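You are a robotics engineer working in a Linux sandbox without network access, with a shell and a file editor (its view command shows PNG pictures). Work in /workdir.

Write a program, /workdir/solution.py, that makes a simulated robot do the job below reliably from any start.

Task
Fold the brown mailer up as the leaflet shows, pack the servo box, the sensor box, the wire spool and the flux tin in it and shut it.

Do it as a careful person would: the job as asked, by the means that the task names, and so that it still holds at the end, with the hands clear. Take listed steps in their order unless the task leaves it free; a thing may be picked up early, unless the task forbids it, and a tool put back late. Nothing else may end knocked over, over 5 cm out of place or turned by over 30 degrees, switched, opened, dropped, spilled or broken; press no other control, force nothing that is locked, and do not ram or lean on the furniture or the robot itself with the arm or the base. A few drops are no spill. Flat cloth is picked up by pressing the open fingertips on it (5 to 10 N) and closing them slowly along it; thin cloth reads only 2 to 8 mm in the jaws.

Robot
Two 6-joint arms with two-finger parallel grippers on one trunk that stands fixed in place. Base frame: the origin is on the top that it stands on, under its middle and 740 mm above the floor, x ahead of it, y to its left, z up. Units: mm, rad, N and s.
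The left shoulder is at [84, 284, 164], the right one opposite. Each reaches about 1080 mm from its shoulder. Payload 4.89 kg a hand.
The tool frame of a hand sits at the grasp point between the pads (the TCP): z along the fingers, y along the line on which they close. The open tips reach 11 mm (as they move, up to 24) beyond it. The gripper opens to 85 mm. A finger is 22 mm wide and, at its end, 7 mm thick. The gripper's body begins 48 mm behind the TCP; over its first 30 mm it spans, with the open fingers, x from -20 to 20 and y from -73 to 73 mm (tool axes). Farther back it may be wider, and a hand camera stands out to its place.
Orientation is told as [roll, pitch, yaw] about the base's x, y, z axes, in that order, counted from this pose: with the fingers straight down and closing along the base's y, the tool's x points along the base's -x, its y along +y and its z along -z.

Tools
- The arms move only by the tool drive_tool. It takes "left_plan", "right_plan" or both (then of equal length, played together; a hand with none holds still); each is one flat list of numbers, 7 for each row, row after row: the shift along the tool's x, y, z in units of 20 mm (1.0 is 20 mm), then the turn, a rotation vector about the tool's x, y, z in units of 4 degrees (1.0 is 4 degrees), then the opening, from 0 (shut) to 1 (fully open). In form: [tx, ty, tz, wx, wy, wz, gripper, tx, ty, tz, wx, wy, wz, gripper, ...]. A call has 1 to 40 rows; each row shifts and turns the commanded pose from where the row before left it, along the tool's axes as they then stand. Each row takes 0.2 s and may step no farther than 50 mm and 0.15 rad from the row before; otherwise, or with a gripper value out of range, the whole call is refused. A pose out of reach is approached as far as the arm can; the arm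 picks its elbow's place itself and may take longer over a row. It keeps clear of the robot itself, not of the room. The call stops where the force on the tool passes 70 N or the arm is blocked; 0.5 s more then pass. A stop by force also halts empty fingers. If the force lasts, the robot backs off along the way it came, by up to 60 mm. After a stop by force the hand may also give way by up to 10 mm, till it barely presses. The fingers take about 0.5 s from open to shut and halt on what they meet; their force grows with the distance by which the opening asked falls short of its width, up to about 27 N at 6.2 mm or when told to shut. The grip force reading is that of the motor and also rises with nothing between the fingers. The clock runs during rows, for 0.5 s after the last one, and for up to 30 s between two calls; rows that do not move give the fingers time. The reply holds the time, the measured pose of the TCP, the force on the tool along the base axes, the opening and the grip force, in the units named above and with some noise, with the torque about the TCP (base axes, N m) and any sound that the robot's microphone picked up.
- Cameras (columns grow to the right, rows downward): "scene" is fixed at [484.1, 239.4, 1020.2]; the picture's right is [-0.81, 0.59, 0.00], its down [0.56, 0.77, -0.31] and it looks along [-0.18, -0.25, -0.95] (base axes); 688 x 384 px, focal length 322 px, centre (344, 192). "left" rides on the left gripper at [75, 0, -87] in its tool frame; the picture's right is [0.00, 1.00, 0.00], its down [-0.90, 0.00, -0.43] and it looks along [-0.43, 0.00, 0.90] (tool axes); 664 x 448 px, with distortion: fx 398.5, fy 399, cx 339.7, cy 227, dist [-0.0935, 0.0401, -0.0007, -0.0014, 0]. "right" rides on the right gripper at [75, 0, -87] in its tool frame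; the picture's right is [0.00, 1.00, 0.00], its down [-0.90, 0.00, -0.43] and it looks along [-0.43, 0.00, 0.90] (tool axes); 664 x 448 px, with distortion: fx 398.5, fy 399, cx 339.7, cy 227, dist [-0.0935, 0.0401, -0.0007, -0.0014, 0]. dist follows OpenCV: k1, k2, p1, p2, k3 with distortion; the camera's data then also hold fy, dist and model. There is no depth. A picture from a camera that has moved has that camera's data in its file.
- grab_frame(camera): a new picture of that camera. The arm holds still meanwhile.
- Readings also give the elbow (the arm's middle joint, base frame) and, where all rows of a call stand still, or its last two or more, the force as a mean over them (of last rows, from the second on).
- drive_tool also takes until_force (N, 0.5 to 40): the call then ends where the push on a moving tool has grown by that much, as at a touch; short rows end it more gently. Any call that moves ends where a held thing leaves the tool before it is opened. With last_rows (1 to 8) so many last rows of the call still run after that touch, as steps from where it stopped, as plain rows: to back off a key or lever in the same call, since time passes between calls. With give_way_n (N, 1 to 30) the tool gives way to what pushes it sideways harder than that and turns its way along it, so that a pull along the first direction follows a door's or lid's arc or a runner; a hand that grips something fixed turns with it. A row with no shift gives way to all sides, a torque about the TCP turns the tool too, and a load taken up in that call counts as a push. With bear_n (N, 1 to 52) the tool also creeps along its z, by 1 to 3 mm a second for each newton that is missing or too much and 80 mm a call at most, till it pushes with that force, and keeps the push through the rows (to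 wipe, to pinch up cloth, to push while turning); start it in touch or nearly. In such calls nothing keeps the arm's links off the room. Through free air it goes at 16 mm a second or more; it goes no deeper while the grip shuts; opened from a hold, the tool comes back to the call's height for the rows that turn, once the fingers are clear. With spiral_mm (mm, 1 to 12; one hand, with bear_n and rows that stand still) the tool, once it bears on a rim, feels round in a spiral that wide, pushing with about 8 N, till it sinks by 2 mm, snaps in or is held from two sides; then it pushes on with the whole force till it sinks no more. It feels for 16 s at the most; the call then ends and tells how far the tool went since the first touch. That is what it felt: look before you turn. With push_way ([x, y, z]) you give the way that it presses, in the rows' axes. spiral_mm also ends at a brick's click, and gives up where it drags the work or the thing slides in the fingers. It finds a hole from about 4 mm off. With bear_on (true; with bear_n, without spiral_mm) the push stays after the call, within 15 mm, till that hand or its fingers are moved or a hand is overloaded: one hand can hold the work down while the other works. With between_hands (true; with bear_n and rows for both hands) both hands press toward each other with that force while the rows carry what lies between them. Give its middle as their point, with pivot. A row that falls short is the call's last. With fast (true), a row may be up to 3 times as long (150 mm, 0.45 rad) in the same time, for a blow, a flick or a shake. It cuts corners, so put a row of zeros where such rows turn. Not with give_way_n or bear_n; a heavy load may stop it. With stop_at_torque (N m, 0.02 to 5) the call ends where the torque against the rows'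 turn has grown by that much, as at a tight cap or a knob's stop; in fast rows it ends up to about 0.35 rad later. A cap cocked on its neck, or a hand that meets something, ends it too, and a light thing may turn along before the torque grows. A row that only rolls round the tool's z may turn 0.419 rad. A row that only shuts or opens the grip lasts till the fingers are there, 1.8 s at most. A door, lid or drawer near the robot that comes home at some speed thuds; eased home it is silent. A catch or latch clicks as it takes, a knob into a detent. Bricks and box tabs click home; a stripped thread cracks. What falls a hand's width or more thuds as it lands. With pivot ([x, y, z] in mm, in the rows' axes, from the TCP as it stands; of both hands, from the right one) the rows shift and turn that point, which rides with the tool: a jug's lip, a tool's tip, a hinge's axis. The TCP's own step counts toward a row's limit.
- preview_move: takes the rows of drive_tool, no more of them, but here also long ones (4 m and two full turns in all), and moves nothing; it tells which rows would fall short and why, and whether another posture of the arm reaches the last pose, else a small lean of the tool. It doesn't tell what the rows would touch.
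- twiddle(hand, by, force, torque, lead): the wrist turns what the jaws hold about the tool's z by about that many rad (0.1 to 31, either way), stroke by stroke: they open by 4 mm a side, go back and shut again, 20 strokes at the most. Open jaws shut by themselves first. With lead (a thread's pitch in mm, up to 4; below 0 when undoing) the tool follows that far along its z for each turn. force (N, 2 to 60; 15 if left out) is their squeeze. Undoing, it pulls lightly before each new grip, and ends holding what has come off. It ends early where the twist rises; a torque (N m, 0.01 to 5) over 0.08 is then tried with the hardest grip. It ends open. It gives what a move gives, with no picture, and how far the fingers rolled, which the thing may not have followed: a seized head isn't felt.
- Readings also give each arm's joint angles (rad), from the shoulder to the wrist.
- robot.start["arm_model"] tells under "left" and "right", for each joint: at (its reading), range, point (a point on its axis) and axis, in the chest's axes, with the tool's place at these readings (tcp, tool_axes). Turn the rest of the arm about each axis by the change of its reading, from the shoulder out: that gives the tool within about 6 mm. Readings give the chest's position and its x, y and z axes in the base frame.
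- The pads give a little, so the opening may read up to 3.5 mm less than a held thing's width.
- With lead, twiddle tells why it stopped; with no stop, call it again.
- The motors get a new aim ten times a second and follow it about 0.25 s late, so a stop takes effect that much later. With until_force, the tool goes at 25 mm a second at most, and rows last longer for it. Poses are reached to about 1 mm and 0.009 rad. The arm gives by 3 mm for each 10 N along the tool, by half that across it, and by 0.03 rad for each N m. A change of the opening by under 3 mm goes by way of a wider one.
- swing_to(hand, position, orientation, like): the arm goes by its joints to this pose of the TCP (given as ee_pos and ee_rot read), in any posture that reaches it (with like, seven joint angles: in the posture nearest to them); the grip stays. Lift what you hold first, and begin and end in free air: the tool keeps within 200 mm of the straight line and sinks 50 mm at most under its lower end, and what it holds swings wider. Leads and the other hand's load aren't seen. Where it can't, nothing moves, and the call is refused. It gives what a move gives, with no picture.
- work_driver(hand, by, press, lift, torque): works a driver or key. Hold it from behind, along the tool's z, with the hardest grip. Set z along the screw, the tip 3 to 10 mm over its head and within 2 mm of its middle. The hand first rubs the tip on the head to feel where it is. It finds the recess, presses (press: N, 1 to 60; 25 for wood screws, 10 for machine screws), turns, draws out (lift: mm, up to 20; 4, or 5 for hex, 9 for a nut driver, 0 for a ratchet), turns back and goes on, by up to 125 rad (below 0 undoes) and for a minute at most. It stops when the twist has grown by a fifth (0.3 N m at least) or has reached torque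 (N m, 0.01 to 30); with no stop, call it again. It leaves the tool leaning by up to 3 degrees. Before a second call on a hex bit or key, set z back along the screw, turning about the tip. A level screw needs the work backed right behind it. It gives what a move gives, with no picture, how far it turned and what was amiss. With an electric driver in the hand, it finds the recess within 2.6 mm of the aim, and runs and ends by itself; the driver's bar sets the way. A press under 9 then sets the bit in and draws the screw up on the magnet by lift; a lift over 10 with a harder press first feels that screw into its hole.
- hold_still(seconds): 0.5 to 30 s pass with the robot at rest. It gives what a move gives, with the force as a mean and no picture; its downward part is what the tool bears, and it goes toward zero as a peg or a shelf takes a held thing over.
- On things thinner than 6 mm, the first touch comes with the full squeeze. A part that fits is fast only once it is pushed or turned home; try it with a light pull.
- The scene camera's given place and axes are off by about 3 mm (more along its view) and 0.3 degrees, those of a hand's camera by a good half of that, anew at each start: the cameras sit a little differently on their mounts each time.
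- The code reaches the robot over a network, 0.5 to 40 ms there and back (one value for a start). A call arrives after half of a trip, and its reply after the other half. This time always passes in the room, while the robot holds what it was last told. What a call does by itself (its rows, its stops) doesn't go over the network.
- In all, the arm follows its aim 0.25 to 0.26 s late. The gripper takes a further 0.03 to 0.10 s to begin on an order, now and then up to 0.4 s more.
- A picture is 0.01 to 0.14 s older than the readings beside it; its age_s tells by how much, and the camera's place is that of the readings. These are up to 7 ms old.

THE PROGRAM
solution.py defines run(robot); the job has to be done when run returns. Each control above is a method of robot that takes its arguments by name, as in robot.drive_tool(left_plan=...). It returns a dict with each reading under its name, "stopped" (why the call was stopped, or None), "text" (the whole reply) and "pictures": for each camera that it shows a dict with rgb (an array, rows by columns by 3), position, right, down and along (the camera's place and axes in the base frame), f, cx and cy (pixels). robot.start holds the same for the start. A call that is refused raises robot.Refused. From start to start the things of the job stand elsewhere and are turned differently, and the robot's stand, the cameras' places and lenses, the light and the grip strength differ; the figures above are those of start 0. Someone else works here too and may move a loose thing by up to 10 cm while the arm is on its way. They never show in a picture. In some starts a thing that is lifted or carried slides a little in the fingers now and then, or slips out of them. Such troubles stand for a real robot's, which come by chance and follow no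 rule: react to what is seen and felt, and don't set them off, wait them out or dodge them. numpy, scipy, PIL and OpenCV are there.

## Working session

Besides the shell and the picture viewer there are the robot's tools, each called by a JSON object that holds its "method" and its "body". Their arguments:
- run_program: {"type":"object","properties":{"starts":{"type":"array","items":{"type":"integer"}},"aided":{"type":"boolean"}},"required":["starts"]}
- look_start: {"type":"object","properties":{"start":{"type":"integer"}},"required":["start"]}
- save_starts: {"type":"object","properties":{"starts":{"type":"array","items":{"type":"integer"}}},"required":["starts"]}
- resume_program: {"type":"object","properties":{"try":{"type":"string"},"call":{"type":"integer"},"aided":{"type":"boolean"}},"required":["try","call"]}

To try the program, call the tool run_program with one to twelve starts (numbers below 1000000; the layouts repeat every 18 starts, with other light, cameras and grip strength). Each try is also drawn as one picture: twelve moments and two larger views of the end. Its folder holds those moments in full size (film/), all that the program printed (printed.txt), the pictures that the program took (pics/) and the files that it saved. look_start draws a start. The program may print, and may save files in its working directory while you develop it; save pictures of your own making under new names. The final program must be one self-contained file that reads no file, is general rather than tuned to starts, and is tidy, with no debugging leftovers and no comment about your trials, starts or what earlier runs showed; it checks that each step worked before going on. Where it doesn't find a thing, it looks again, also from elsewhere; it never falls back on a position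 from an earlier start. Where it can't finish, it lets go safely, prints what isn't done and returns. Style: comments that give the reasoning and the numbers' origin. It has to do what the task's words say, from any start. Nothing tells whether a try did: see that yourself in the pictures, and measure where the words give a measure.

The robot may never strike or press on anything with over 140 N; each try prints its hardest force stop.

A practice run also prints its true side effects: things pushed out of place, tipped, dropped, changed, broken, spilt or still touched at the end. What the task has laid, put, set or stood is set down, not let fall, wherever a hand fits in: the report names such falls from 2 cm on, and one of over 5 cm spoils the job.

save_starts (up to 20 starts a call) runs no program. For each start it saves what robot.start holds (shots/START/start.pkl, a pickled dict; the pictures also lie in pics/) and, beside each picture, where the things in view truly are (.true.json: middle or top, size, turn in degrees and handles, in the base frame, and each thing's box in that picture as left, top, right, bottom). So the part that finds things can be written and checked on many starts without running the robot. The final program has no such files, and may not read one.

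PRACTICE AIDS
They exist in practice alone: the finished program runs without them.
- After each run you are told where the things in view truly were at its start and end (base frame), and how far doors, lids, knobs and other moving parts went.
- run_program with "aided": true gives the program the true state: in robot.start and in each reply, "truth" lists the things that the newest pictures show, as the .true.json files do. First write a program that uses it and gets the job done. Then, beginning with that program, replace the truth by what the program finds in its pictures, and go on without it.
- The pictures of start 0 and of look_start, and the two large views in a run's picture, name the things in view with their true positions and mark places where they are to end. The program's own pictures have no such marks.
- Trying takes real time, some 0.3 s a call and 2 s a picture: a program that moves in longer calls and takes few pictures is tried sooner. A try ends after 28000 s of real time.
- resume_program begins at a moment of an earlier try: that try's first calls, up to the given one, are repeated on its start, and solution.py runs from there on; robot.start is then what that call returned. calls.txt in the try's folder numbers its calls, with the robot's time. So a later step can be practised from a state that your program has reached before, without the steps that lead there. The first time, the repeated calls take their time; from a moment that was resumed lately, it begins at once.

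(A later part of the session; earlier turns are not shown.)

```bash
cd /workdir; cat src/60_moves.py
```

```text
# ---------------------------------------------------------------------------- moves
TIP = np.array([11.0, 4.7, 23.8])  # half width, half thickness and reach of the shut fingertips


# A crease that is held for some seconds keeps this share of its bend and springs back by the rest.
SET_SHARE = 0.59
GRIP_HEIGHT = 5.0  # of the fingertips above the foot of a thing that they pick up


class Move:
    """One way for one hand to do a piece of work, as key poses in the mailer's frame. It comes
    in from free air at the first key and is back in free air at the last.

    A key is (position, axes, folds): folds are the crease angles that the mailer has then."""

    def __init__(self, keys, opening=0.0, touches=(), cost=0.0, clamps=False, **details):
        self.p, self.R = np.array([k[0] for k in keys]), np.array([k[1] for k in keys])
        self.folds = [k[2] for k in keys]
        self.openings = np.broadcast_to(opening, len(keys))
        self.opening, self.touches, self.cost, self.clamps = self.openings.max(), touches, cost, clamps
        self.snug = 0.0  # how much the gripper's balls overstate it in a place where it is known to fit
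        self.newtons = 7.0  # about how hard it pushes
        self.entry = self.p, self.R  # differs for a hold that moves its panel once it has it
        self.__dict__.update(details)

    def poses(self, mailer, entering=False):
        return list(zip(*mailer.to_base(*(self.entry if entering else (self.p, self.R)))))


def card_slack(slabs, p, R, opening, touches=()):
    """By how much a gripper keeps more than its due gap from the card and the table. Its pads
    are left out for the panels that they are meant to touch, and for those that lie flat."""
    balls, radii = place_gripper(p, R, opening)
    raised = {name: slab for name, slab in slabs.items() if slab.corners()[:, 2].max() > CARD}
    free = [slab for name, slab in raised.items() if name not in touches]
    touched = [slab for name, slab in raised.items() if name in touches]
    heights = balls[..., 2] - radii
    return np.minimum.reduce([slab_gap(free, balls, radii) - CARD_GAP,
                              slab_gap(touched, balls[..., PAD_BALLS:, :], radii[PAD_BALLS:]),
                              heights[..., PAD_BALLS:].min(-1) - CARD - CARD_GAP,
                              10 * (heights.min(-1) + 1.5)])


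def tip_against(R, point, way, opening=0.0, finger=0):
    """The TCP position at which the fingertips, pushing that way, just touch a point: both of
    them shut, or one (at plus or minus y) of the open hand."""
    along, half = R.T[:2] @ way, TIP[:2] / [1, 1 + abs(finger)]
    corner = R[:, :2] @ (half * np.tanh(4 * along))
    corner += way * (half @ np.abs(along) - corner @ way)
    return point - corner - R @ [0, finger * (opening / 2 + half[1]), tip_reach(opening)]


def flap_tool(outward, lean=0.0, sideways=0.0, spin=0.0):
    """Tool axes for work on a flap: the flat side of the fingers faces the flap, the wrist
    leans away from it and sideways along its crease."""
    out = heading(outward)
    return turn(np.cross(EZ, out), lean) @ turn(out, sideways) @ tool_axes(outward + spin)


def pushing(folds, slab, way, edge, R, overlap, rides, *finger):
    """The key at which the fingers push a panel at the point edge of its free rim, reaching
    past the rim by overlap. If the rim rides on fingers that stand steeper than the panel,
    the overlap is taken along them."""
    rim, inward = slab.at(*edge, -CARD / 2), slab.axes[:, 2]
    along = slab.axes[:, :2] @ way
    if rides and R[:, 2] @ inward < 0:
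        across = np.cross(along, inward)
        along = -unit(R[:, 2] - across * (R[:, 2] @ across))
        inward = np.cross(across, along)
    return tip_against(R, rim - overlap * along, inward, *finger), R, folds


def backed_off(key, by, folds=None):
    """The key moved by a vector, or by a distance back along the fingers."""
    p, R, own = key
    return p + (by if np.ndim(by) else -by * R[:, 2]), R, folds or own


def pressing(tips, R, opening, cost, folds=None, touches=()):
    key = tips - tip_reach(opening) * R[:, 2], R, folds
    above = backed_off(key, 8 * EZ)
    return Move([backed_off(above, 90), backed_off(above, 30), above, key], opening, touches, cost)


def presses(name, xs, ys, opening):
    """Ways to hold the blank by pressing a panel on the table with both fingertips, which are
    spread so that it cannot swivel round them. They keep out of the slots at the floor's ends."""
    moves, panel = [], fold_up(FLAT)[name]
    for x, y, side, lean in itertools.product(xs, ys, range(0, 360, 30), (0, 15, -15, 28, -28, 40, -40)):
        R = tool_axes(side, lean, side)
        tips = np.array([x, y, CARD + TIP[0] * abs(np.sin(np.radians(lean)))])
        both = tips[:2] + np.outer(SIDES, R[:2, 1]) * opening / 2
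        if (both @ panel.normals.T - panel.offsets).max() < -12 and np.abs(np.abs(both[:, 0]) - SIDE_X).min() > 23:
            moves.append(pressing(tips, R, opening, abs(lean) / 20))
    return moves


def clamps(points, along, opening, leans=(0, 15, 30, -15, -30)):
    """Ways to hold the mailer by gripping an upright wall that runs along a heading, with the fingertips
    at one of some points."""
    moves = []
    for point, camera, lean in itertools.product(points, (0, 180), leans):
        R = tool_axes(along + camera, lean, along)
        key = point - TIP[2] * R[:, 2], R, None
        moves.append(Move([backed_off(key, 100), backed_off(key, 55), backed_off(key, 15), key], opening,
                          cost=abs(lean) / 25, clamps=True))
    return moves


def ear_clamps(folds, s):
    """The back wall sags under the lid, and then its ears stand too high for a side flap to be rolled over them.
    These holds take it by one ear and set it just short of upright: past that, the flap would jam on it."""
    holds = clamps([(s * EAR_X, y, 24) for y in (26, 36)], 90, 24, (0, -10, -20, -30, -40))
    for hold in holds:
        hold.entry, (hold.p, hold.R) = [with_back_wall(hold.p, hold.R, angle - 90) for angle in (folds["back"], BACK_HELD)]
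    return holds


def with_back_wall(p, R, degrees):
    """Poses that ride along as the back wall is raised by so much."""
    crease, rise = np.array([0, WALL_Y, CARD / 2]), turn(EX, degrees)
    return crease + (p - crease) @ rise.T, rise @ R


BACK_HELD = 87.5  # a side flap passes between about 84 and 90 degrees
ON_FLOOR = presses("floor", (-54, -27, 0, 27, 54), (-28, 0, 28), 54)
ON_SIDE_FLAPS = [hold for s in SIDES for hold in presses(("inner", s), (s * 185,), (-10, 10), 54)]
ON_LID = presses("lid", (-30, 0, 30), (180, 200), 54)
ON_FRONT = clamps([(x, -WALL_Y, 28) for x in (-50, -28, 28, 50)], 0, 26)
ON_DOUBLE_WALL = {s: clamps([(s * DOUBLE_WALL_X, y, 28) for y in (0, -20, 20)], 90, 36) for s in SIDES}


def picks(folds, names, edges, angle, newtons):
    """Ways to start a flap that lies flat: the fingertips press on its rim, toward its crease
    (or pair of creases), and take it up by friction. The lift itself is done by feel."""
    moves, out = [], np.array([*PANELS[names[-1]][2], 0.0])
    outward, raised = np.degrees(np.arctan2(out[1], out[0])), {**folds, **{n: angle / len(names) for n in names}}
    crease = np.mean([PANELS[n][1] for n in names], 0)
    for edge, sideways, spin in itertools.product(edges, (0, 12, -12, 24, -24), (0, 180)):
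        R = flap_tool(outward, 0, sideways, spin)
        low = np.array([0, 0, TIP[1] * abs(np.sin(np.radians(sideways)))]) - TIP[2] * R[:, 2] + TIP[0] * out
        start = np.array([*edge, 0.0]) + low + 6 * out + 6 * EZ, R, folds
        end = fold_up(raised)[names[-1]].at(*edge, -CARD / 2) + low, R, raised
        free = backed_off(end, 28 * out)
        moves.append(Move([backed_off(start, 60 * EZ), start, end, free, backed_off(free, 40 * EZ)], touches=names,
                          cost=abs(sideways) / 12, angle=angle, out=out, radius=(edge - crease) @ out[:2], newtons=newtons))
    return moves


def between(folds, changes, count):
    """So many steps of folds, ending at the changed ones."""
    return [{**folds, **{name: folds[name] + t * (angle - folds[name]) for name, angle in changes.items()}}
            for t in np.arange(1, count + 1) / count]


def with_clear_entry(moves):
    """On its way in a hand must not come down on a rim, the place of which is known to about 5 mm.
    So it comes in farther from its flap if that helps, or not at all."""
    raised = [slab for slab in fold_up(moves[0].folds[0]).values() if slab.corners()[:, 2].max() > CARD]
    p, R = np.array([move.p[:3] for move in moves]), np.array([move.R[:1] for move in moves])
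    shifts = np.array([0, 4, 8, 12])[:, None, None] * unit(p[:, 1] - p[:, 2])
    lines = np.linspace(p[:, 0], p[:, 1], 7, axis=1) + shifts[:, :, None]
    gaps = np.minimum(slab_gap(raised, *place_gripper(lines, R, moves[0].openings[0])).min(-1), 10)
    for i, move in enumerate(moves):
        move.p[:2] += shifts[gaps[:, i].argmax(), i]
        move.cost += (10 - gaps[:, i].max()) / 2
    return [move for move, gap in zip(moves, gaps.max(0)) if gap > min(5, gaps.max() - 1)]


def sweeps(stages, peak, ways, touches, rides=True, heights=None, leave=16, turn_within=1.8, opening=0.0):
    """Moves that push a flap through a list of stages, each (folds, the panel pushed, how far
    from the flap's rim), and pause at the peak one. Each way is (a point of the rim, the
    tool's axes at the start and at the peak, a cost)."""
    slabs = [fold_up(folds)[name] for folds, name, _ in stages]
    way = PANELS[stages[0][1]][2]
    first_push, last_push = slabs[0].axes[:, 2], slabs[-1].axes[:, 2]
    normals = np.array([slab.axes[:, 2] for slab in slabs])
    turned = np.r_[0, np.cumsum(length(np.diff(normals, axis=0)))]
    turned = np.minimum(turned / min(turn_within, 0.75 * turned[peak]), 1)
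    moves = []
    for edge, first, last, cost in ways:
        twist = Rotation.from_matrix(last @ first.T).as_rotvec()
        tools = Rotation.from_rotvec(turned[:, None] * twist).as_matrix() @ first
        finger = -np.sign(first[:2, 1] @ way) if opening else 0
        keys = [pushing(folds, slab, way, edge, R, overlap, rides, opening, finger)
                for (folds, _, overlap), slab, R in zip(stages, slabs, tools)]
        if heights is not None:
            keys = [(p * [1, 1, 0] + EZ * (h + TIP @ np.abs(R[2])), R, folds) for (p, R, folds), h in zip(keys, heights)]
        near = backed_off(keys[0], -16 * unit(first_push * [1, 1, 0] if first_push[2] > 0 else first_push))
        free = backed_off(keys[-1], -leave * last_push)
        moves.append(Move([backed_off(near, 60), near] + keys + [free, backed_off(free, 70)], opening, touches,
                          cost=cost, peak=peak + 2))
    return with_clear_entry(moves)


def stages_of(name, overlap, folds, changes, count, last_overlap=None):
    overlaps = np.linspace(overlap, overlap if last_overlap is None else last_overlap, count + 1)[1:]
    return [(f, name, o) for f, o in zip(between(folds, changes, count), overlaps)]


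# A wall stays upright only after it was bent to 150 degrees. From 135 on its ears meet the side
# flaps and have to bend backward, which takes 11 N; the arm gives by 3 degrees' worth under that.
WALL_OVERBEND, EARS_FOULED = 153.0, -30.0


def overbent(folds, wall):
    return {**folds, wall: WALL_OVERBEND, **{(wall + " ear", s): EARS_FOULED for s in SIDES}}


def sprung_back(folds, before):
    return {name: SET_SHARE * angle if angle != before[name] else angle for name, angle in folds.items()}


def front_pushes(folds):
    """At the end the fingertips slide toward the crease, so that they press nearly straight down."""
    over, peak = {**folds, "front": 130}, overbent(folds, "front")
    there = [(folds, "front", 11)] + stages_of("front", 11, folds, over, 8) + stages_of("front", 11, over, peak, 3, 19)
    back = stages_of("front", 19, peak, sprung_back(peak, folds), 4, 11)
    ways = [((x, -WALL_Y - WALL_HEIGHT), *[flap_tool(-90, lean, sideways, spin)] * 2, abs(sideways) / 12 + abs(lean - 15) / 20)
            for x, lean, sideways, spin in itertools.product((-50, -30, 30, 50), (0, 15, 30), (0, 20, -20), (0, 180))]
    return sweeps(there + back, len(there) - 1, ways, ["front"])


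LID_STOPPED = 82.0  # how steep the lid stands while it leans on the holding hand


def _lid_raised(folds, count, angle):
    """A push on the far end of a chain of panels bends the crease with the longest lever, and the
    others only give a little."""
    loaded = {**folds, "back": folds["back"] + 12, "lid": folds["lid"] + 9, "tuck": folds["tuck"] + 4}
    return [(folds, "tuck", 15), (loaded, "tuck", 15)] + stages_of("tuck", 15, loaded, {**loaded, "back": angle}, count)


def _lid_ways(leans, spins):
    return [((x, TUCK_END), flap_tool(90, lean, sideways, spin), flap_tool(90, last_lean, sideways, spin),
             abs(sideways) / 20 + abs(x) / 40)
            for x, (lean, last_lean), sideways, spin in itertools.product((0, -35, 35), leans, (0, 20, -20), spins)]


def back_raises(folds):
    """The back wall is raised by the lid and the tuck flap on it."""
    there = _lid_raised(folds, 8, 92)
    back = stages_of("tuck", 15, there[-1][0], {**folds, "back": SET_SHARE * 92}, 4)
    return sweeps(there + back, len(there) - 1, _lid_ways(((0, 0), (12, 12), (25, 25)), (0, 180)), ["tuck", "lid"])


def back_overbends(folds):
    """The fingertips stand the lid up, slide down it and overbend the wall itself. The holding hand
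    stops the lid meanwhile, so that it is bent backward and stays out of the way from then on."""
    there = _lid_raised(folds, 3, 84)
    up, slid = there[-1][0], {**folds, "back": 96, "lid": -4}
    over = {**slid, "back": 130, "lid": LID_STOPPED - 130}
    peak = {**overbent(folds, "back"), "lid": LID_STOPPED - WALL_OVERBEND}
    rest = sprung_back(peak, folds)
    eased = {**rest, "back": 120}
    there += ([({**up, "back": 88, "lid": 6}, "lid", 58), ({**slid, "back": 92, "lid": 2}, "lid", 110), (slid, "back", 174)]
              + stages_of("back", 174, slid, over, 3) + stages_of("back", 174, over, peak, 3, 184))
    back = (stages_of("back", 184, peak, eased, 3, 174) + [(eased, "lid", 130)] + stages_of("lid", 70, eased, rest, 3))
    return sweeps(there + back, len(there) - 1, _lid_ways(((25, 38), (38, 38), (25, 46), (38, 46)), (0, 30, -30, 90, -90)),
                  ["tuck", "lid", "back"], leave=50)


def lid_stops(folds):
    """Ways to press on the floor with shut fingers so that the lid meets the hand at about that steepness."""
    holds = []
    for x, y, camera, lean, side in itertools.product((-40, 0, 40), (-21, -14, -7, 0), range(-150, 0, 30), (15, 22, 30), (-60, -90, -120)):
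        R = tool_axes(camera, lean, side)
        holds.append(pressing(np.array([x, y, CARD + TIP[:2] @ np.abs(R[2, :2])]), R, 0.0, lean / 40))
    balls = place_gripper(np.array([h.p[3] for h in holds]), np.array([h.R[3] for h in holds]), 0.0)
    gaps = [slab_gap([slabs[name] for name in ("back", "lid", "tuck")], *balls)
< truncated lines 272-373 >
..., R, 64.0, (lean - 22) / 10))
    return holds


def tuck_grip(folds, x, sideways, spin):
    """The key at which the fingers, coming over its rim, lie flat on the tuck flap."""
    tuck = fold_up(folds)["tuck"]
    R = tuck.axes @ turn(EZ, sideways) @ np.column_stack([EX, EZ, -EY]) @ turn(EZ, spin)
    return tuck.at(x, TUCK_Y + 12 + TIP[0] * abs(np.sin(np.radians(sideways)))) - TIP[2] * R[:, 2], R, folds


def tuck_clamps(folds):
    """Ways to keep the lid from swinging, by gripping its tuck flap."""
    keys = [(tuck_grip(folds, x, sideways, spin), abs(sideways) / 25)
            for x, sideways, spin in itertools.product((0, -40, 40), (0, 15, -15, 30, -30), (0, 180))]
    return [Move([backed_off(key, 105), backed_off(key, 60), backed_off(key, 15), key], 48.0, cost=cost, clamps=True)
            for key, cost in keys]


WING_OVERBEND, TUCK_BEND = 158.0, 102.0


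def wing_pushes(folds, s):
    """A wing slips past the double wall only if it springs back to no less than a right angle."""
    name = "wing", s
    peak = {**folds, name: WING_OVERBEND}
    stages = [(folds, name, 13)] + stages_of(name, 13, folds, peak, 10) + stages_of(name, 13, peak, sprung_back(peak, folds), 3)
    out, reclined = 90 - 90 * s, turn(EX, (folds["back"] + folds["lid"] - 90) / 2)
    ways = [((s * 132, 180), reclined @ tool_axes(side, lean, out), tool_axes(side, last_lean, out - s * aside), (lean + last_lean - 60) / 40)
            for lean, last_lean, aside, side in itertools.product((25, 45), (35, 50), (20, 50, 80), range(0, 360, 30))]
    return sweeps(stages, 10, ways, [name], leave=22)


def tuck_bends(folds):
    """The gripped tuck flap is turned about its crease. It is not overbent: its spring is what keeps the lid shut."""
    peak = {**folds, "tuck": TUCK_BEND}
    stages = [folds] + between(folds, peak, 7) + between(peak, sprung_back(peak, folds), 3)
    moves = []
    for x, sideways, spin in itertools.product((0, -30, 30), (0, 20, -20), (0, 180)):
        keys = [tuck_grip(f, x, sideways, spin) for f in stages]
        keys = [backed_off(keys[0], 105), backed_off(keys[0], 60)] + keys + [backed_off(keys[-1], 60), backed_off(keys[-1], 90)]
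        moves.append(Move(keys, [48.0] * 3 + [24.0] * (len(keys) - 3), ["tuck"], abs(sideways) / 20 + abs(x) / 40, peak=9))
    return moves


SHUT_OPENING, TUCK_ENTRY = 46.0, 119.0


def lid_sweeps(folds):
    """The front fingertip draws the lid along by its tuck flap, till the rear one bears on the lid. From there
    on the two hold the corner between them at a fixed angle and turn with it: the flap's rim clears the front
    wall only if it is bent by 104 degrees or more. Once it is in, the rear finger presses the lid down alone."""
    start, stages, moves = folds["lid"], [], []
    corners = [(start, folds["tuck"], 12), (min(start + 14, max(start, 24)), folds["tuck"] + 10, 12)]
    corners += [(max(lid, start), *tuck) for lid, *tuck in ((25, 82, 15), (36, 100, 17), (45, TUCK_ENTRY, 17))]
    corners += [(lid, TUCK_ENTRY, 17) for lid in (54, 62, 70)]
    for first, second in zip(corners, corners[1:]):
        for lid, tuck, overlap in np.linspace(first, second, int(np.ceil(max(second[0] - first[0], 1) / 12)) + 1)[bool(stages):]:
            stages.append(({**folds, "lid": lid, "tuck": tuck}, overlap))
    closing = [({**folds, "lid": lid, "tuck": tuck}, lean) for lid, tuck, lean in ((70, 103, 25), (80, 97, 22), (90, 90, 20))]
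    tucks, lids = [fold_up(f)["tuck"] for f, _ in stages], [fold_up(f)["lid"] for f, _ in closing]
    for x, sideways, camera in itertools.product((0, -25, 25), (0, 12, -12), (0, 180)):
        def tool(lean):
            return turn(EY, sideways) @ tool_axes(camera, lean, -90)
        front = -np.sign(tool(0)[1, 1])
        keys = [pushing(f, tuck, (0, 1), (x, TUCK_END), tool(max(f["lid"] - 45, 0)), overlap, False, SHUT_OPENING, front)
                for (f, overlap), tuck in zip(stages, tucks)]
        keys += [(tip_against(tool(lean), lid.at(x, TUCK_Y - 22, -CARD / 2), lid.axes[:, 2], SHUT_OPENING, -front), tool(lean), f)
                 for (f, lean), lid in zip(closing, lids)]
        near = backed_off(keys[0], 16 * unit(tucks[0].axes[:, 2] * [0, -1, -1]))
        moves.append(Move([backed_off(near, 60), near] + keys + [backed_off(keys[-1], 60 * EZ)], SHUT_OPENING,
                          ["tuck", "lid", "front"], abs(sideways) / 12 + abs(x) / 30))
    return with_clear_entry(moves)


LID_PLAY = 4.0  # mm; the front of a lid that is pressed home stands no higher than this above the walls


def lid_presses(folds):
    """The shut fingertips come down on the lid, a little behind the tuck flap's crease."""
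    point, moves = fold_up(folds)["lid"].at(0, TUCK_Y - 20, -CARD / 2), []
    for camera, lean in itertools.product(range(0, 360, 45), (0, 15, -15)):
        R = tool_axes(camera, lean, camera)
        key = tip_against(R, point, -EZ), R, folds
        moves.append(Move([backed_off(key, by * EZ) for by in (80, 30, LID_PLAY, 0)], 0.0, ["lid", "tuck"], abs(lean) / 15))
    return moves


def stowings(folds, thing):
    """Ways to lower a thing, held GRIP_HEIGHT above its foot, to its spot on the floor. Where the lid stands too
    close, the hand leans a little to the front; fingers that close from front and back then need more room there."""
    moves = []
    for camera, lean in itertools.product((0, 180) if thing.round else (90, -90), (0, 4) if thing.round else (0, 4, 8)):
        R = turn(EX, lean) @ tool_axes(camera)
        foot = np.array([*thing.spot, CARD + thing.size[1] / 2 * np.sin(np.radians(lean))]) + 0.8 * lean * thing.round * EY
        key = foot - (GRIP_HEIGHT + tip_reach(thing.width)) * R[:, 2], R, folds
        moves.append(Move([backed_off(key, by * EZ) for by in (110, 70, 8, 0)], thing.width + 7, cost=lean / 3, snug=10.0))
    return moves


def tilted(p, R, s):
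    """A pose that rides along as the mailer is tipped by 8 degrees to lift one side flap off the table."""
    edge, tip = np.array([-s * SIDE_X, 0, 0]), turn(-s * EY, 8)
    return edge + (p - edge) @ tip.T, tip @ R


def usable(holds, stages, leaning=()):
    """The card slack of holds that come in before some stages, stay through them and leave after them."""
    p, R = np.array([h.p for h in holds]), np.array([h.R for h in holds])
    openings, slack = np.array([h.opening for h in holds]), np.full(len(holds), 1e3)
    for folds, key in [(f, 3) for f in stages[::2]] + [(f, k) for f in (stages[-1], stages[0]) for k in (2, 1, 0)]:
        slabs = {name: slab for name, slab in fold_up(folds).items() if key < 3 or name not in leaning}
        for width in np.unique(openings):
            alive = (slack > 0) & (openings == width)
            slack[alive] = np.minimum(slack[alive], card_slack(slabs, p[alive, key], R[alive, key], width))
    return slack


def swivel_costs(moves, holds):
    """Fingertips that only press on the blank resist about 1 N m, so they should be in line with the push."""
    def tips(some, key):
        return np.array([m.p[key] + TIP[2] * m.R[key, :, 2] for m in some])

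    ways = unit((tips(moves, 2) - tips(moves, 1)) * [1, 1, 0] + 1e-6)
    torques = np.cross(ways[:, None], tips(holds, 3) - tips(moves, 2)[:, None])[..., 2] * [[m.newtons] for m in moves]
    return (torques / 600) ** 2 * [not hold.clamps for hold in holds]


class Choice:
    """Moves of one kind, with their costs and a few of their keys for a first sifting."""

    def __init__(self, moves, costs, keys):
        self.moves, self.costs, self.opening = moves, costs, max(m.opening for m in moves)
        self.p, self.R = np.array([m.p[keys] for m in moves]), np.array([m.R[keys] for m in moves])

    def sift(self, room, mailer, hand, among):
        """Rough merits (minus infinity where a move is ruled out) and the arm's balls."""
        merit, among = np.full(len(self.moves), -np.inf), np.flatnonzero(among)
        q, reach = inverse_kinematics(hand, *mailer.to_base(self.p[among], self.R[among]))
        among, q = among[reach.min(1) > 0], q[reach.min(1) > 0]
        slack, balls, radii = room.arm_slack(hand, q, self.opening, rough=True)
        merit[among] = comfort(slack.min(1) + 3) - self.costs[among]
        return merit, dict(zip(among, balls)), radii


class Task:
    """The moves of a working hand and, if it needs one, the holds that go with them. Whatever
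    does not depend on where the mailer stands is worked out here, once."""

    def __init__(self, moves, holds=(), leaning=(), tilt=0, fetch_from=None):
        self.held, self.tilt, self.fetch_from, self.work, self.holds = bool(holds), tilt, fetch_from, None, None
        self.stages, openings, touches = moves[0].folds, moves[0].openings, moves[0].touches
        p, R = np.array([m.p for m in moves]), np.array([m.R for m in moves])
        slack = np.full(len(moves), 1e3)
        for k, folds in enumerate(self.stages):
            alive = slack > 0
            slack[alive] = np.minimum(slack[alive],
                                      card_slack(fold_up(folds), p[alive, k], R[alive, k], openings[k], touches) + moves[0].snug)
        keys = np.unique(np.linspace(0, len(self.stages) - 1, 5).astype(int))
        self.work = self._choice(moves, slack, keys)
        self.rims = np.array([rim_points(folds) for folds in self.stages])
        self.swept = np.vstack(self.rims[keys])
        self.ideal = -self.work.costs.min() if self.work else -np.inf
        if holds and self.work:
            self._match_holds(holds, leaning)

    @staticmethod
    def _choice(moves, slack, keys):
        costs = np.array([m.cost for m in moves]) + np.maximum(5 - slack, 0)
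        return Choice([m for m, s in zip(moves, slack) if s > 0], costs[slack > 0], keys) if slack.max() > 0 else None

    def shake(self, rng, by):
        """Blur the costs, so that a way that has failed is not chosen over and over."""
        for choice in filter(None, (self.work, self.holds)):
            choice.costs = choice.costs + rng.uniform(-by, by, len(choice.costs))

    def _match_holds(self, holds, leaning):
        self.holds = self._choice(holds, usable(holds, self.stages, leaning), [3])
        if self.holds:
            holder, radii = place_gripper(self.holds.p[:, 0], self.holds.R[:, 0], self.holds.opening, rough=True)
            worker, own = place_gripper(np.array([m.p[::2] for m in self.work.moves]),
                                        np.array([m.R[::2] for m in self.work.moves]), self.work.opening, rough=True)
            self.pair_slack = np.array([ball_gap(w.reshape(-1, 3), np.tile(own, len(w)), holder, radii)
                                        for w in worker]) - HANDS_GAP + 3
            self.pair_costs = swivel_costs(self.work.moves, self.holds.moves)
            self.ideal = (comfort(self.pair_slack) - self.pair_costs - self.work.costs[:, None] - self.holds.costs).max()

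    def staff(self, room, mailer, holding=None, hands=HANDS):
        """The best (merit, hand, move, hold) with the mailer standing so, or None. A hand that
        is already holding the mailer is gladly left where it is."""
        if not self.work or (self.held and not self.holds):
            return None
        rims = mailer.origin + self.swept @ mailer.axes.T
        if room.card_slack(rims) < -8:
            return None
        options = [option for hand in hands for option in self._options(room, mailer, hand, holding)]
        options.sort(key=lambda option: -option[0])
        best, checked = None, {}

        def check(hand, move, rims):
            if (hand, move) not in checked:
                p, R = move.entry
                if move.clamps:
                    last = move.p[-1:], move.R[-1:]
                    p, R = (np.concatenate(a) for a in zip((p, R), tilted(*last, self.tilt), last))
                slack, q, balls, radii = room.pose_slack(hand, *mailer.to_base(p, R), move.opening)
                links = mailer.from_base(balls[:, -len(LINK_RADII):])
                slack = np.minimum(slack, ball_gap(links, LINK_RADII, rims, np.zeros(rims.shape[-2])))
                unbroken = np.abs(np.diff(q, axis=0)).max() < 2  # no joint may wrap round its stop
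                checked[hand, move] = (slack.min() if unbroken else -1), balls, radii
            return checked[hand, move]

        for rough, cost, hand, move, hold in options[:30]:
            if best and rough <= best[0] + 1:
                break
            slack, balls, radii = check(hand, move, self.rims)
            merit = comfort(slack) - cost
            if hold and slack > 0:
                hold_slack, hold_balls, hold_radii = check(OTHER[hand], hold, self.swept)
                gaps = np.r_[ball_gap(balls, radii, hold_balls[-1], hold_radii), ball_gap(balls[-1], radii, hold_balls, hold_radii)]
                merit += comfort(hold_slack) + comfort(gaps.min() - HANDS_GAP - room.caution)
            if np.isfinite(merit) and (best is None or merit > best[0]):
                best = float(merit), hand, move, hold
        haul = 0 if self.fetch_from is None else max(length(mailer.origin - self.fetch_from) - 450, 0)
        return best and (best[0] - 8 * shoulder_block(rims) - haul / 30, *best[1:])

    def _options(self, room, mailer, hand, holding):
        """The most promising (rough merit, cost, hand, move, hold) for one working hand."""
        work, holds = self.work, self.holds
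        merit, work_balls, radii = work.sift(room, mailer, hand, np.ones(len(work.moves), bool))
        if not self.held:
            return [(m, work.costs[i], hand, work.moves[i], None) for i, m in enumerate(merit) if np.isfinite(m)]
        fitting = (self.pair_slack[np.isfinite(merit)] > 0).any(0)
        if not fitting.any():
            return []
        tips = mailer.origin + (holds.p[:, 0] + 20 * holds.R[:, 0, :, 2]) @ mailer.axes.T
        hold_merit, hold_balls, _ = holds.sift(room, mailer, OTHER[hand], fitting & (room.on_table(tips) > 35))
        kept = 2.5 * np.array([holding == (OTHER[hand], h) for h in holds.moves])
        pairs = merit[:, None] + hold_merit + kept + comfort(self.pair_slack) - self.pair_costs
        best = np.argsort(-pairs, axis=None)[:200]
        rows, columns = np.unravel_index(best[np.isfinite(pairs.flat[best])], pairs.shape)
        if not len(rows):
            return []
        gaps = ball_gap(np.array([work_balls[i] for i in rows]), radii, np.array([hold_balls[j] for j in columns]), radii).min(1)
        totals = pairs[rows, columns] - comfort(self.pair_slack[rows, columns]) + comfort(gaps - HANDS_GAP + 3)
        return [(total, work.costs[i] + holds.costs[j] + self.pair_costs[i, j] - kept[j], hand, work.moves[i], holds.moves[j])
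                for total, i, j in zip(totals, rows, columns) if np.isfinite(total)]


def comfort(slack):
    """A merit for slack: none of it rules a way out, more than 15 mm brings nothing more."""
    return np.where(slack > 0, np.minimum(slack - 15, 0) / 3, -np.inf)
```

```bash
cd /workdir; cat src/20_arm.py src/30_mailer.py src/40_plan.py
```

```text
# ---------------------------------------------------------------------------- the arms
# Link lengths and joint ranges are those of robot.start["arm_model"]. The left arm is
# the right one's mirror image, so the formulas are written for the right one.
ARM_BASE = np.array([60.0, -420.0, 164.0])
UPPER_ARM, FOREARM, SIDE_STEP, WRIST_STEP, WRIST_TO_TCP = 425.0, 392.0, 134.0, 100.0, 242.0
JOINT_RANGE = np.array([[-2.967, 2.967], [-1.658, 1.954], [0.035, 2.862],
                        [-1.151, 4.764], [-2.967, 2.967], [-3.054, 3.054]])
MIRROR = {"right": np.ones(3), "left": np.array([1.0, -1.0, 1.0])}
FULL_OPENING, FOOT_RADIUS = 85.0, 75.0


def _arm_plane(q1):
    zero = np.zeros_like(q1)
    return (np.stack([np.cos(q1), np.sin(q1), zero], -1),
            np.stack([-np.sin(q1), np.cos(q1), zero], -1))


def _dot(a, b):
    return np.einsum("...i,...i", a, b)


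def inverse_kinematics(hand, p, R):
    """Joint angles (elbow up) for arrays of TCP poses, and the slack that is left to the
    nearest joint stop or stretched posture (rad; below 0 if the pose is out of reach)."""
    m = MIRROR[hand]
    x, z = R[..., 0] * m, R[..., 2] * m
    w = p * m - WRIST_TO_TCP * z - ARM_BASE
    radius = np.hypot(w[..., 0], w[..., 1])
    q1 = np.arctan2(w[..., 1], w[..., 0]) - np.arcsin(SIDE_STEP / np.maximum(radius, 140))
    out, side = _arm_plane(q1)
    q5 = np.arccos(np.clip(_dot(z, side), -1, 1))
    pitch = np.arctan2(-_dot(z, out), -z[..., 2])
    step = out * np.cos(pitch)[..., None] - EZ * np.sin(pitch)[..., None]
    q6 = np.arctan2(_dot(x, np.cross(step, z)), -_dot(x, step))
    a, b = _dot(w - WRIST_STEP * step, out), (w - WRIST_STEP * step)[..., 2]
    cos3 = (a * a + b * b - UPPER_ARM ** 2 - FOREARM ** 2) / (2 * UPPER_ARM * FOREARM)
    q3 = np.arccos(np.clip(cos3, -1, 1))
    q2 = np.arctan2(a, b) - np.arctan2(FOREARM * np.sin(q3), UPPER_ARM + FOREARM * np.cos(q3))
    q = np.stack([q1, q2, q3, q2 + q3 - pitch, q5, q6], -1)
    return q, np.minimum(joint_slack(q), (radius - 175) / 100)


def joint_slack(q):
    stops = np.minimum(q - JOINT_RANGE[:, 0], JOINT_RANGE[:, 1] - q).min(-1) - 0.06
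    # With a straight elbow or wrist small tool steps need fast joints.
    singular = np.minimum(q[..., 2] - 0.4, 1.2 - np.abs(q[..., 4] - np.pi / 2))
    return np.minimum(stops, singular)


# The links are wrapped in balls: (link, place along it from 0 to 1, radius). Those at the joints
# are as big as preview_move shows the robot to count them.
LINK_BALLS = ([("foot", t, 72) for t in (0.15, 0.55, 1)] + [("shoulder", 0.5, 72), ("shoulder", 1.05, 82)]
              + [("upper", t, 52) for t in np.linspace(0.15, 0.85, 6)]
              + [("elbow", -0.03, 80), ("elbow", 0.45, 60), ("elbow", 0.9, 60)]
              + [("fore", t, 42) for t in np.linspace(0.15, 0.87, 7)]
              + [("wrist1", -0.02, 64), ("wrist1", 0.45, 45), ("wrist1", 1, 45)]
              + [("wrist2", t, 45) for t in (-0.25, 0.4, 1)]
              + [("flange", t, 44) for t in (-0.15, 0.5)])
LINK_RADII = np.array([r for _, _, r in LINK_BALLS], float)
LINK_NAMES = np.array([name for name, _, _ in LINK_BALLS])
LINK_ENDS = {"foot": (0, 1), "shoulder": (1, 2), "upper": (2, 3), "elbow": (3, 4), "fore": (4, 5),
             "wrist1": (5, 6), "wrist2": (6, 7), "flange": (7, 8)}
LINK_WEIGHTS = np.array([(1 - t) * np.eye(9)[LINK_ENDS[name][0]] + t * np.eye(9)[LINK_ENDS[name][1]]
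                         for name, t, _ in LINK_BALLS])
LOW_LINKS = np.isin(LINK_NAMES, ("foot", "shoulder", "upper"))
FIXED_LINKS = LINK_NAMES == "foot"
WRIST_LINKS = np.isin(LINK_NAMES, ("wrist1", "wrist2", "flange"))


def forward_kinematics(hand, q):
    """TCP position, tool axes and the centres of the link balls for arrays of joint angles."""
    q1, q2, q3, q4, q5, q6 = (q[..., i, None] for i in range(6))
    out, side = _arm_plane(q[..., 0])
    pitch = q2 + q3 - q4
    step = out * np.cos(pitch) - EZ * np.sin(pitch)
    z = side * np.cos(q5) - (out * np.sin(pitch) + EZ * np.cos(pitch)) * np.sin(q5)
    x = np.cross(step, z) * np.sin(q6) - step * np.cos(q6)
    base = ARM_BASE + 0 * out
    shoulder = base + 138 * side
    upper_end = shoulder + UPPER_ARM * (out * np.sin(q2) + EZ * np.cos(q2))
    elbow = upper_end - 131 * side
    wrist1 = elbow + FOREARM * (out * np.sin(q2 + q3) + EZ * np.cos(q2 + q3))
    wrist2 = wrist1 + 127 * side
    wrist3 = wrist2 + WRIST_STEP * step
    balls = LINK_WEIGHTS @ np.stack([base * [1, 1, 0], base, shoulder, upper_end, elbow, wrist1, wrist2, wrist3,
                                     wrist3 + 100 * z], -2)
    m = MIRROR[hand]
    x, z, p = x * m, z * m, (wrist3 + WRIST_TO_TCP * z) * m
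    return p, np.stack([x, np.cross(z, x), z], -1), balls * m


def tip_reach(opening):
    """How far the fingertips stand beyond the TCP: they swing on links 57 mm long, from
    11 mm when open to 24 mm when shut."""
    return 10.9 + (np.sqrt(57.15 ** 2 - (opening / 2 - 4.9) ** 2) - 43.04) * 0.942


PAD_BALLS = 12  # the first balls of the gripper are its pads, which are meant to touch things


@functools.lru_cache(64)
def gripper_balls(opening):
    """Centres (tool axes) and radii of balls that wrap the gripper and its camera."""
    y, e = opening / 2, tip_reach(opening)
    swing = 0.8 * (1 - opening / FULL_OPENING)
    knuckle = np.array([0, 30.6 + 31.5 * np.cos(swing), -84 + 28 * np.sin(swing), 14])
    heel = np.array([0, y + 24, e - 58, 13])
    finger = [(x, y + dy, e - back, r) for dy, back, r in ((3, 4.5, 4.5), (7, 15, 7), (7, 30, 8))
              for x in (r - 11, 11 - r)]
    finger += [(0, y + 15, e - 47, 13.5), heel, (heel + knuckle) / 2, knuckle]
    finger += [(x, (y + 21) / 2, (e - 122) / 2, 12) for x in (-8, 8)] + [(0, 22, -84, 20)]
    balls = [(x, s * across, z, r) for x, across, z, r in finger for s in (-1, 1)]
    balls += [(0, 0, -68, 18), (0, 0, -120, 41), (0, 0, -160, 42), (-40, 0, -92, 21), (-40, 0, -112, 21),
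              (80, 0, -92, 23), (52, 0, -112, 15)]
    balls = np.array(balls, float)
    return balls[:, :3], balls[:, 3]


@functools.lru_cache(64)
def rough_gripper_balls(opening):
    """A few bigger balls, for first siftings."""
    y = opening / 2
    balls = np.array([(0, s * across, z, r) for s in (-1, 1) for across, z, r in ((y + 5, -8, 13), (y / 2 + 32, -58, 20))]
                     + [(0, 0, -115, 43), (0, 0, -160, 42), (-38, 0, -102, 23), (80, 0, -92, 23)], float)
    return balls[:, :3], balls[:, 3]


def place_gripper(p, R, opening, rough=False):
    centres, radii = (rough_gripper_balls if rough else gripper_balls)(opening)
    return p[..., None, :] + centres @ np.swapaxes(R, -1, -2), radii


def ball_gap(a, ra, b, rb):
    """Least gap between two sets of balls (their leading dimensions broadcast)."""
    # One product gives all the squared distances: (a, a.a, 1) times (-2b, 1, b.b).
    left, right = np.ones(a.shape[:-1] + (5,), np.float32), np.ones(b.shape[:-2] + (5, b.shape[-2]), np.float32)
    left[..., :3], left[..., 3] = a, _dot(a, a)
    right[..., :3, :], right[..., 4, :] = -2 * np.swapaxes(b, -1, -2), _dot(b, b)
    gaps = (left.reshape(-1, 5) @ right).reshape(a.shape[:-1] + rb.shape) if b.ndim == 2 else left @ right
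    gaps = np.sqrt(np.abs(gaps, out=gaps), out=gaps).reshape(gaps.shape[:-2] + (len(ra) * len(rb),))
    gaps -= (ra[:, None] + rb).astype(np.float32).ravel()
    return gaps.min(-1).astype(float)


# ---------------------------------------------------------------------------- the mailer
class Slab:
    """A convex outline in the x-y plane of a frame, so thick to either side."""

    def __init__(self, origin, axes, outline, half):
        self.origin, self.axes, self.half = np.asarray(origin, float), axes, half
        self.outline = np.asarray(outline, float)
        edges = np.roll(self.outline, -1, 0) - self.outline
        normals = unit(edges[:, ::-1] * [1, -1])
        if normals[0] @ (self.outline[0] - self.outline.mean(0)) < 0:
            normals = -normals
        self.normals, self.offsets = normals, _dot(normals, self.outline)
        facing = np.vstack([axes[:, 2], normals @ axes[:, :2].T])
        self.planes = np.column_stack([facing, facing @ self.origin + np.r_[0, self.offsets]])

    def at(self, x, y, z=0.0):
        return self.origin + self.axes @ [x, y, z]

    def corners(self, z=0.0):
        return self.origin + self.outline @ self.axes[:, :2].T + z * self.axes[:, 2]

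    def grown(self, by):
        return Slab(self.origin, self.axes, self.outline + by * (self.normals + np.roll(self.normals, 1, 0)), self.half + by)

    def distance(self, points):
        heights = self.planes[:, :3] @ points.reshape(-1, 3).T - self.planes[:, 3:]
        beside, above = heights[1:].max(0), np.abs(heights[0]) - self.half
        outside = np.sqrt(np.maximum(beside, 0) ** 2 + np.maximum(above, 0) ** 2)
        return (outside + np.minimum(np.maximum(beside, above), 0)).reshape(points.shape[:-1])

    def met_by(self, eye, points):
        """Which of the rays from an eye through some points meet this slab."""
        rays = points - eye
        share = (self.origin - eye) @ self.axes[:, 2] / (rays @ self.axes[:, 2] + 1e-9)
        return (share > 0) & (self.distance(eye + share[:, None] * rays) < 0)


def rectangle(x0, x1, y0, y1):
    return [(x0, y0), (x1, y0), (x1, y1), (x0, y1)]


def slab_gap(slabs, centres, radii):
    distance = np.full(centres.shape[:-1], 1e3)
    for slab in slabs:
        distance = np.minimum(distance, slab.distance(centres))
    return (distance - radii).min(-1)


# The blank, as measured in the hand cameras' pictures. Its frame has the origin under the
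# middle of the floor panel, x along the long side and y toward the lid.
CARD = 3.0
WALL_Y, SIDE_X, EAR_X, WING_X = 56.4, 93.2, 90.0, 82.0
WALL_HEIGHT = 58.1
LID_Y, TUCK_Y, TUCK_END = 114.4, 224.1, 277.0
TOP_X, INNER_X, INNER_END = 151.3, 158.2, 214.0
DOUBLE_WALL_X = SIDE_X - (INNER_X - TOP_X) / 2
BOX_HEIGHT = WALL_HEIGHT + CARD
SIDES = (1, -1)


def _panels():
    """name: (parent, a point of its crease, the way it points from there, outline)."""
    tuck = [(78, TUCK_Y), (78, 255), (75, 266), (67, 274), (56, TUCK_END)]
    panels = {
        "floor": (None, (0, 0), (0, 1), rectangle(-SIDE_X, SIDE_X, -WALL_Y, WALL_Y)),
        "front": ("floor", (0, -WALL_Y), (0, -1), rectangle(-EAR_X, EAR_X, -WALL_Y - WALL_HEIGHT, -WALL_Y)),
        "back": ("floor", (0, WALL_Y), (0, 1), rectangle(-EAR_X, EAR_X, WALL_Y, LID_Y)),
        "lid": ("back", (0, LID_Y), (0, 1), rectangle(-83, 83, LID_Y, TUCK_Y)),
        "tuck": ("lid", (0, TUCK_Y), (0, 1), tuck + [(-x, y) for x, y in tuck[::-1]]),
    }
    ear = np.array([(EAR_X, 60), (141.5, 60), (141.5, 97), (117, 111), (EAR_X, 112)])
    wing = np.array([(WING_X, 116), (100, 123), (110, 131), (120, 143), (132, 165), (132, 202), (WING_X, 219)])
    inner = np.array([(INNER_X, -54), (INNER_END, -51), (INNER_END, 51), (INNER_X, 54)])
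    for s in SIDES:
        flip = np.array([s, 1])
        panels["front ear", s] = ("front", (s * EAR_X, -86), (s, 0), ear * flip * [1, -1])
        panels["back ear", s] = ("back", (s * EAR_X, 86), (s, 0), ear * flip)
        panels["wing", s] = ("lid", (s * WING_X, 180), (s, 0), wing * flip)
        panels["outer", s] = ("floor", (s * SIDE_X, 0), (s, 0), rectangle(SIDE_X, TOP_X, -58, 58) * flip)
        panels["top", s] = (("outer", s), (s * TOP_X, 0), (s, 0), rectangle(TOP_X, INNER_X, -54, 54) * flip)
        panels["inner", s] = (("top", s), (s * INNER_X, 0), (s, 0), inner * flip)
    return panels


PANELS = _panels()
FLAT = {name: 0.0 for name in PANELS}


def fold_up(folds, origin=np.zeros(3), axes=np.eye(3)):
    """The panels as slabs for these crease angles. Each slab keeps the flat blank's x and y
    as its own coordinates, and its z points out of the card's inner face."""
    slabs = {}
    for name, (parent, crease, way, outline) in PANELS.items():
        if parent is None:
            slabs[name] = Slab(origin + axes[:, 2] * CARD / 2, axes, outline, CARD / 2)
        else:
            R = slabs[parent].axes @ turn((way[1], -way[0], 0), folds[name])
            slabs[name] = Slab(slabs[parent].at(*crease) - R @ [*crease, 0], R, outline, CARD / 2)
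    return slabs


def double_wall(s):
    return [(name, s) for name in ("outer", "top", "inner", "front ear", "back ear")]


def latched(folds, s):
    """A side flap that is rolled in but not caught springs out to about 50 degrees."""
    return folds["outer", s] > 78


def shut(folds):
    """So does a lid whose tuck flap is not in."""
    return folds["lid"] > 78


def held_fast(folds):
    """The creases that are kept at a right angle by the box itself."""
    if shut(folds):
        return list(PANELS)[1:]
    return [name for s in SIDES if latched(folds, s) for name in double_wall(s)]


def rim_points(folds):
    """Points along the outlines of all panels, in the mailer's frame."""
    points = []
    for slab in fold_up(folds).values():
        corners = slab.corners()
        for a, b in zip(corners, np.roll(corners, -1, 0)):
            points += list(np.linspace(a, b, int(length(b - a) / 40) + 1, endpoint=False))
    return np.array(points)


def placed(places, points):
    """Points of the mailer's frame in the base frame, for an array of places (x, y, yaw)."""
    axes = Rotation.from_rotvec(np.radians(places[:, 2:]) * EZ).as_matrix()
    return places[:, None] * [1, 1, 0] + points @ np.swapaxes(axes, 1, 2), axes


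class Mailer:
    """Where the mailer stands on the table, and how far each crease is folded."""

    def __init__(self, x, y, yaw, folds=FLAT):
        self.origin, self.yaw, self.folds = np.array([x, y, 0.0]), wrap(yaw), dict(folds)
        self.place, self.axes = np.array([x, y, self.yaw]), turn(EZ, yaw)

    def moved(self, x, y, yaw):
        return Mailer(x, y, yaw, self.folds)

    def folded(self, changes):
        return Mailer(*self.origin[:2], self.yaw, {**self.folds, **changes})

    def slabs(self):
        return fold_up(self.folds, self.origin, self.axes)

    def to_base(self, p, R):
        return self.origin + p @ self.axes.T, self.axes @ R

    def from_base(self, p):
        return (p - self.origin) @ self.axes


# ---------------------------------------------------------------------------- keeping clear
# Gaps to be kept (mm). The robot stops an arm short of its own parts, so these need more
# room than the contact alone would.
ROOM_GAP, CARD_GAP, SELF_GAP, HANDS_GAP = 15.0, 3.0, 18.0, 14.0
LEAFLET_GAP = 32.0  # for hands in travel: its upper corners are known to about 15 mm only
CEILING = 930.0  # the arms stay below the scene camera where it hangs over the table

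# The camera mast between the arms: a foot and a bracket (balls), and a pole that leans backward.
MAST_FOOT = np.array([(0, 0, 20, 54), (0, 0, 60, 40), (-60, 0, 95, 32), (-20, 0, 95, 32), (25, 0, 95, 32)], float)
POLE_START, POLE_WAY, POLE_RADIUS = np.array([-12.0, 0, 110]), unit([-0.245, 0, 1]), 22.0
# The part of an arm that cannot make way for the other one.
SHOULDER = np.array([(*ARM_BASE[:2], 40, FOOT_RADIUS), (*ARM_BASE, 95)])
POLE_DEPTH = 7.0  # the robot counts the pole as deeper toward the back than it looks


def mast_gap(centres, radii):
    offset = centres - POLE_START
    offset = offset - np.maximum(offset @ POLE_WAY, 0)[..., None] * POLE_WAY
    pole = length(offset - offset[..., :1].clip(-POLE_DEPTH, 0) * EX) - POLE_RADIUS - radii
    return np.minimum(pole.min(-1), ball_gap(centres, radii, MAST_FOOT[:, :3], MAST_FOOT[:, 3]))


def shoulder_block(points):
    """From 0 to 1: how far some points stand in the circle that a shoulder sweeps (216 mm wide of its axis,
    100 mm above the table). An arm cannot turn past them."""
    high = points[points[:, 2] > 85]
    nearest = np.hypot(high[:, 0] - ARM_BASE[0], np.abs(high[:, 1]) + ARM_BASE[1]).min(initial=np.inf)
    return np.clip((240 - nearest) / 15, 0, 1)


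class Room:
    """The table top, the walls, and the things that stand on the table, all as slabs."""

    def __init__(self, table, walls, things):
        self.table, self.walls, self.things = table, walls, things
        self.caution = 0.0  # added to the gaps to the robot's own parts, which the robot itself watches too
        self.turn_limit = {hand: self._turn_limit(hand) for hand in HANDS}

    def _turn_limit(self, hand):
        """The angle at which an arm that turns inward would meet something with its shoulder. It cannot get beyond."""
        q, shoulder = np.outer(np.arange(0, 3.1, 0.03), np.eye(6)[0]), LINK_NAMES == "shoulder"
        gaps = slab_gap(self.things, forward_kinematics(hand, q)[2][:, shoulder], LINK_RADII[shoulder])
        return q[gaps < ROOM_GAP / 2, 0].min(initial=np.inf)

    def on_table(self, points):
        """How far points lie inside the table's edges."""
        return (self.table.offsets - ((points - self.table.origin) @ self.table.axes[:, :2]) @ self.table.normals.T).min(-1)

    def card_slack(self, points):
        """By how much arrays of the mailer's rim points keep more than the due gap to what stands about.
        Flat card passes under the feet of the mast and the arms."""
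        radii = np.full(points.shape[-2], ROOM_GAP * 0.8)
        slack = slab_gap(self.walls + self.things, points, radii)
        raised = points.reshape(-1, len(radii), 3)[0, :, 2] > 2 * CARD
        if not raised.any():
            return slack
        points, radii = points[..., raised, :], radii[raised]
        feet = np.hypot(points[..., 0] - ARM_BASE[0], np.abs(points[..., 1]) + ARM_BASE[1]) - FOOT_RADIUS - radii
        return np.minimum.reduce([slack, feet.min(-1), mast_gap(points, radii)])

    def arm_slack(self, hand, q, opening, rough=False):
        """By how much arrays of postures keep more than the due gaps to the room and to the
        arm's own links (mm); also their balls, those of the gripper first."""
        p, R, links = forward_kinematics(hand, q)
        grip, grip_radii = place_gripper(p, R, opening, rough)
        balls, radii = np.concatenate([grip, links], -2), np.r_[grip_radii, LINK_RADII]
        none = np.zeros(len(grip_radii), bool)
        moving, low, far = ~np.r_[none, FIXED_LINKS], np.r_[none, LOW_LINKS], np.r_[~none, WRIST_LINKS]
        moving_balls, moving_radii, self_gap = balls[..., moving, :], radii[moving], SELF_GAP + self.caution
        slack = np.minimum.reduce([
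            slab_gap(self.walls, moving_balls, moving_radii) - ROOM_GAP,
            slab_gap(self.things, moving_balls, moving_radii) - ROOM_GAP / 2,
            (moving_balls[..., 2] - moving_radii)[..., 4 if rough else PAD_BALLS:].min(-1) - CARD_GAP,
            mast_gap(moving_balls, moving_radii) - ROOM_GAP - self.caution,
            ball_gap(moving_balls, moving_radii, SHOULDER[:, :3] * MIRROR[OTHER[hand]], SHOULDER[:, 3]) - self_gap,
            ball_gap(balls[..., far, :], radii[far], balls[..., low, :], radii[low]) - self_gap,
            CEILING - (moving_balls[..., 2] + moving_radii).max(-1),
            np.where(q[..., 0] > self.turn_limit[hand], 200 * (self.turn_limit[hand] - q[..., 0]), np.inf),
            100 * joint_slack(q)])
        return slack, balls, radii

    def pose_slack(self, hand, p, R, opening, rough=False):
        q, reach = inverse_kinematics(hand, p, R)
        slack, balls, radii = self.arm_slack(hand, q, opening, rough)
        return np.minimum(slack, 100 * reach), q, balls, radii


# Roughly how far (mm) the outermost part moves when each joint turns by 1 rad.
JOINT_SWEEP = np.array([700.0, 750, 550, 300, 260, 110])


def joint_line(a, b, spacing):
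    steps = int(np.ceil(length((b - a) * JOINT_SWEEP) / spacing)) + 1
    return a + np.linspace(0, 1, steps + 1)[:, None] * (b - a)


class Route:
    """The search for postures from start to goal, joined by straight lines in joint space, along which slack_of stays positive."""

    def __init__(self, hand, start, goal, slack_of):
        self.hand, self.ends, self.slack_of = hand, np.array([start, goal]), slack_of
        self.end_slack, self.rng = np.minimum(slack_of(self.ends) - 1, 0), np.random.default_rng(0)

    def free(self, q):
        """An end that is in a tight spot may be left or entered as long as it gets no tighter."""
        near = length((q[..., None, :] - self.ends) * JOINT_SWEEP) < 150
        return self.slack_of(q) >= (near * self.end_slack).min(-1)

    def clear(self, a, b):
        line = joint_line(a, b, 14)
        return self.free(line[::6]).all() and self.free(line).all()

    def near_postures(self, count, spread):
        """Random postures above and beside the straight way."""
        rng, (start, goal) = self.rng, self.ends
        p, R, _ = forward_kinematics(self.hand, start + rng.uniform(-0.3, 1.3, (count, 1)).clip(0, 1) * (goal - start))
        p = p + rng.normal(size=(count, 3)) * 60 * spread + EZ * rng.uniform(0, 200, (count, 1))
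        R = Rotation.from_rotvec(rng.normal(size=(count, 3)) * 0.15 * spread).as_matrix() @ R
        q, reach = inverse_kinematics(self.hand, p, R)
        return q[reach > 0]

    def far_postures(self, count):
        """Random postures of any stretch, with the hand more or less downward."""
        low, high = self.ends.min(0) - [0.7, 0, 0, 0, 0, 1.5], self.ends.max(0) + [0.7, 0, 0, 0, 0, 1.5]
        low[1:5], high[1:5] = [-1.3, 0.5, -1.0, 0.7], [0.9, 2.7, 1.0, 2.45]
        q = self.rng.uniform(low, high, (count, 6))
        q[:, 3] += q[:, 1] + q[:, 2]
        return q[joint_slack(q) > 0]

    def by_stopovers(self):
        """A lazy road map: the shortest chain of stopovers is tried, and its blocked legs are struck out."""
        q = self.near_postures(120, 1.0)
        nodes, tried = np.vstack([self.ends, q[self.slack_of(q) > 5]]), set()
        cost = length((nodes[:, None] - nodes) * JOINT_SWEEP) + 60
        for _ in range(120):
            before = dijkstra(cost, indices=1, return_predecessors=True)[1]
            if before[0] < 0:
                break
            chain = [0]
            while chain[-1] != 1:
                chain.append(before[chain[-1]])
            for i, j in zip(chain, chain[1:]):
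                if (i, j) not in tried and not self.clear(nodes[i], nodes[j]):
                    cost[i, j] = cost[j, i] = 0
                    break
                tried.add((i, j))
            else:
                return list(nodes[chain])
        return None

    def by_trees(self, trail):
        """A tree of paths grows from each end toward random postures, till the two can be joined. Out of
        a tight corner the way back is often the only one, so the first tree begins with the arm's trail."""
        def nearest(tree, q):
            distances = length((q[:, None] - np.array([path[-1] for path in tree])) * JOINT_SWEEP)
            return [tree[i] for i in distances.argmin(1)], distances.min(1)

        trees = [[self.ends[0]]], [[self.ends[1]]]
        for q in reversed(trail):
            if self.clear(trees[0][-1][-1], q):
                trees[0].append(trees[0][-1] + [q])
        for side in (0, 1) * 25:
            aims = np.vstack([self.near_postures(20, 2.0), self.far_postures(25)])
            paths, distances = nearest(trees[side], aims)
            tips = np.array([path[-1] for path in paths])
            lines = tips[:, None] + np.arange(1, 21)[:, None] * ((aims - tips) * 14 / distances[:, None])[:, None]
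            steps = np.cumprod(self.free(lines), axis=1).sum(1)
            grown = [path + [line[count - 2]] for path, line, count in zip(paths, lines, steps) if count > 3]
            trees[side].extend(grown)
            others, distances = nearest(trees[1 - side], np.array([path[-1] for path in grown]).reshape(-1, 6))
            for i in np.argsort(distances)[:8]:
                if self.clear(grown[i][-1], others[i][-1]):
                    return self.straightened((grown[i] + others[i][::-1])[::1 - 2 * side])
        return None

    def straightened(self, path):
        if len(path) < 3:
            return path
        last = next((k for k in range(len(path) - 1, 1, -1) if self.clear(path[0], path[k])), 1)
        return path[:1] + self.straightened(path[last:])


def find_path(hand, start, goal, slack_of, trail, detours=True):
    route = Route(hand, start, goal, slack_of)
    if route.clear(start, goal):
        return [start, goal]
    return (route.by_stopovers() or route.by_trees(trail)) if detours else None
```

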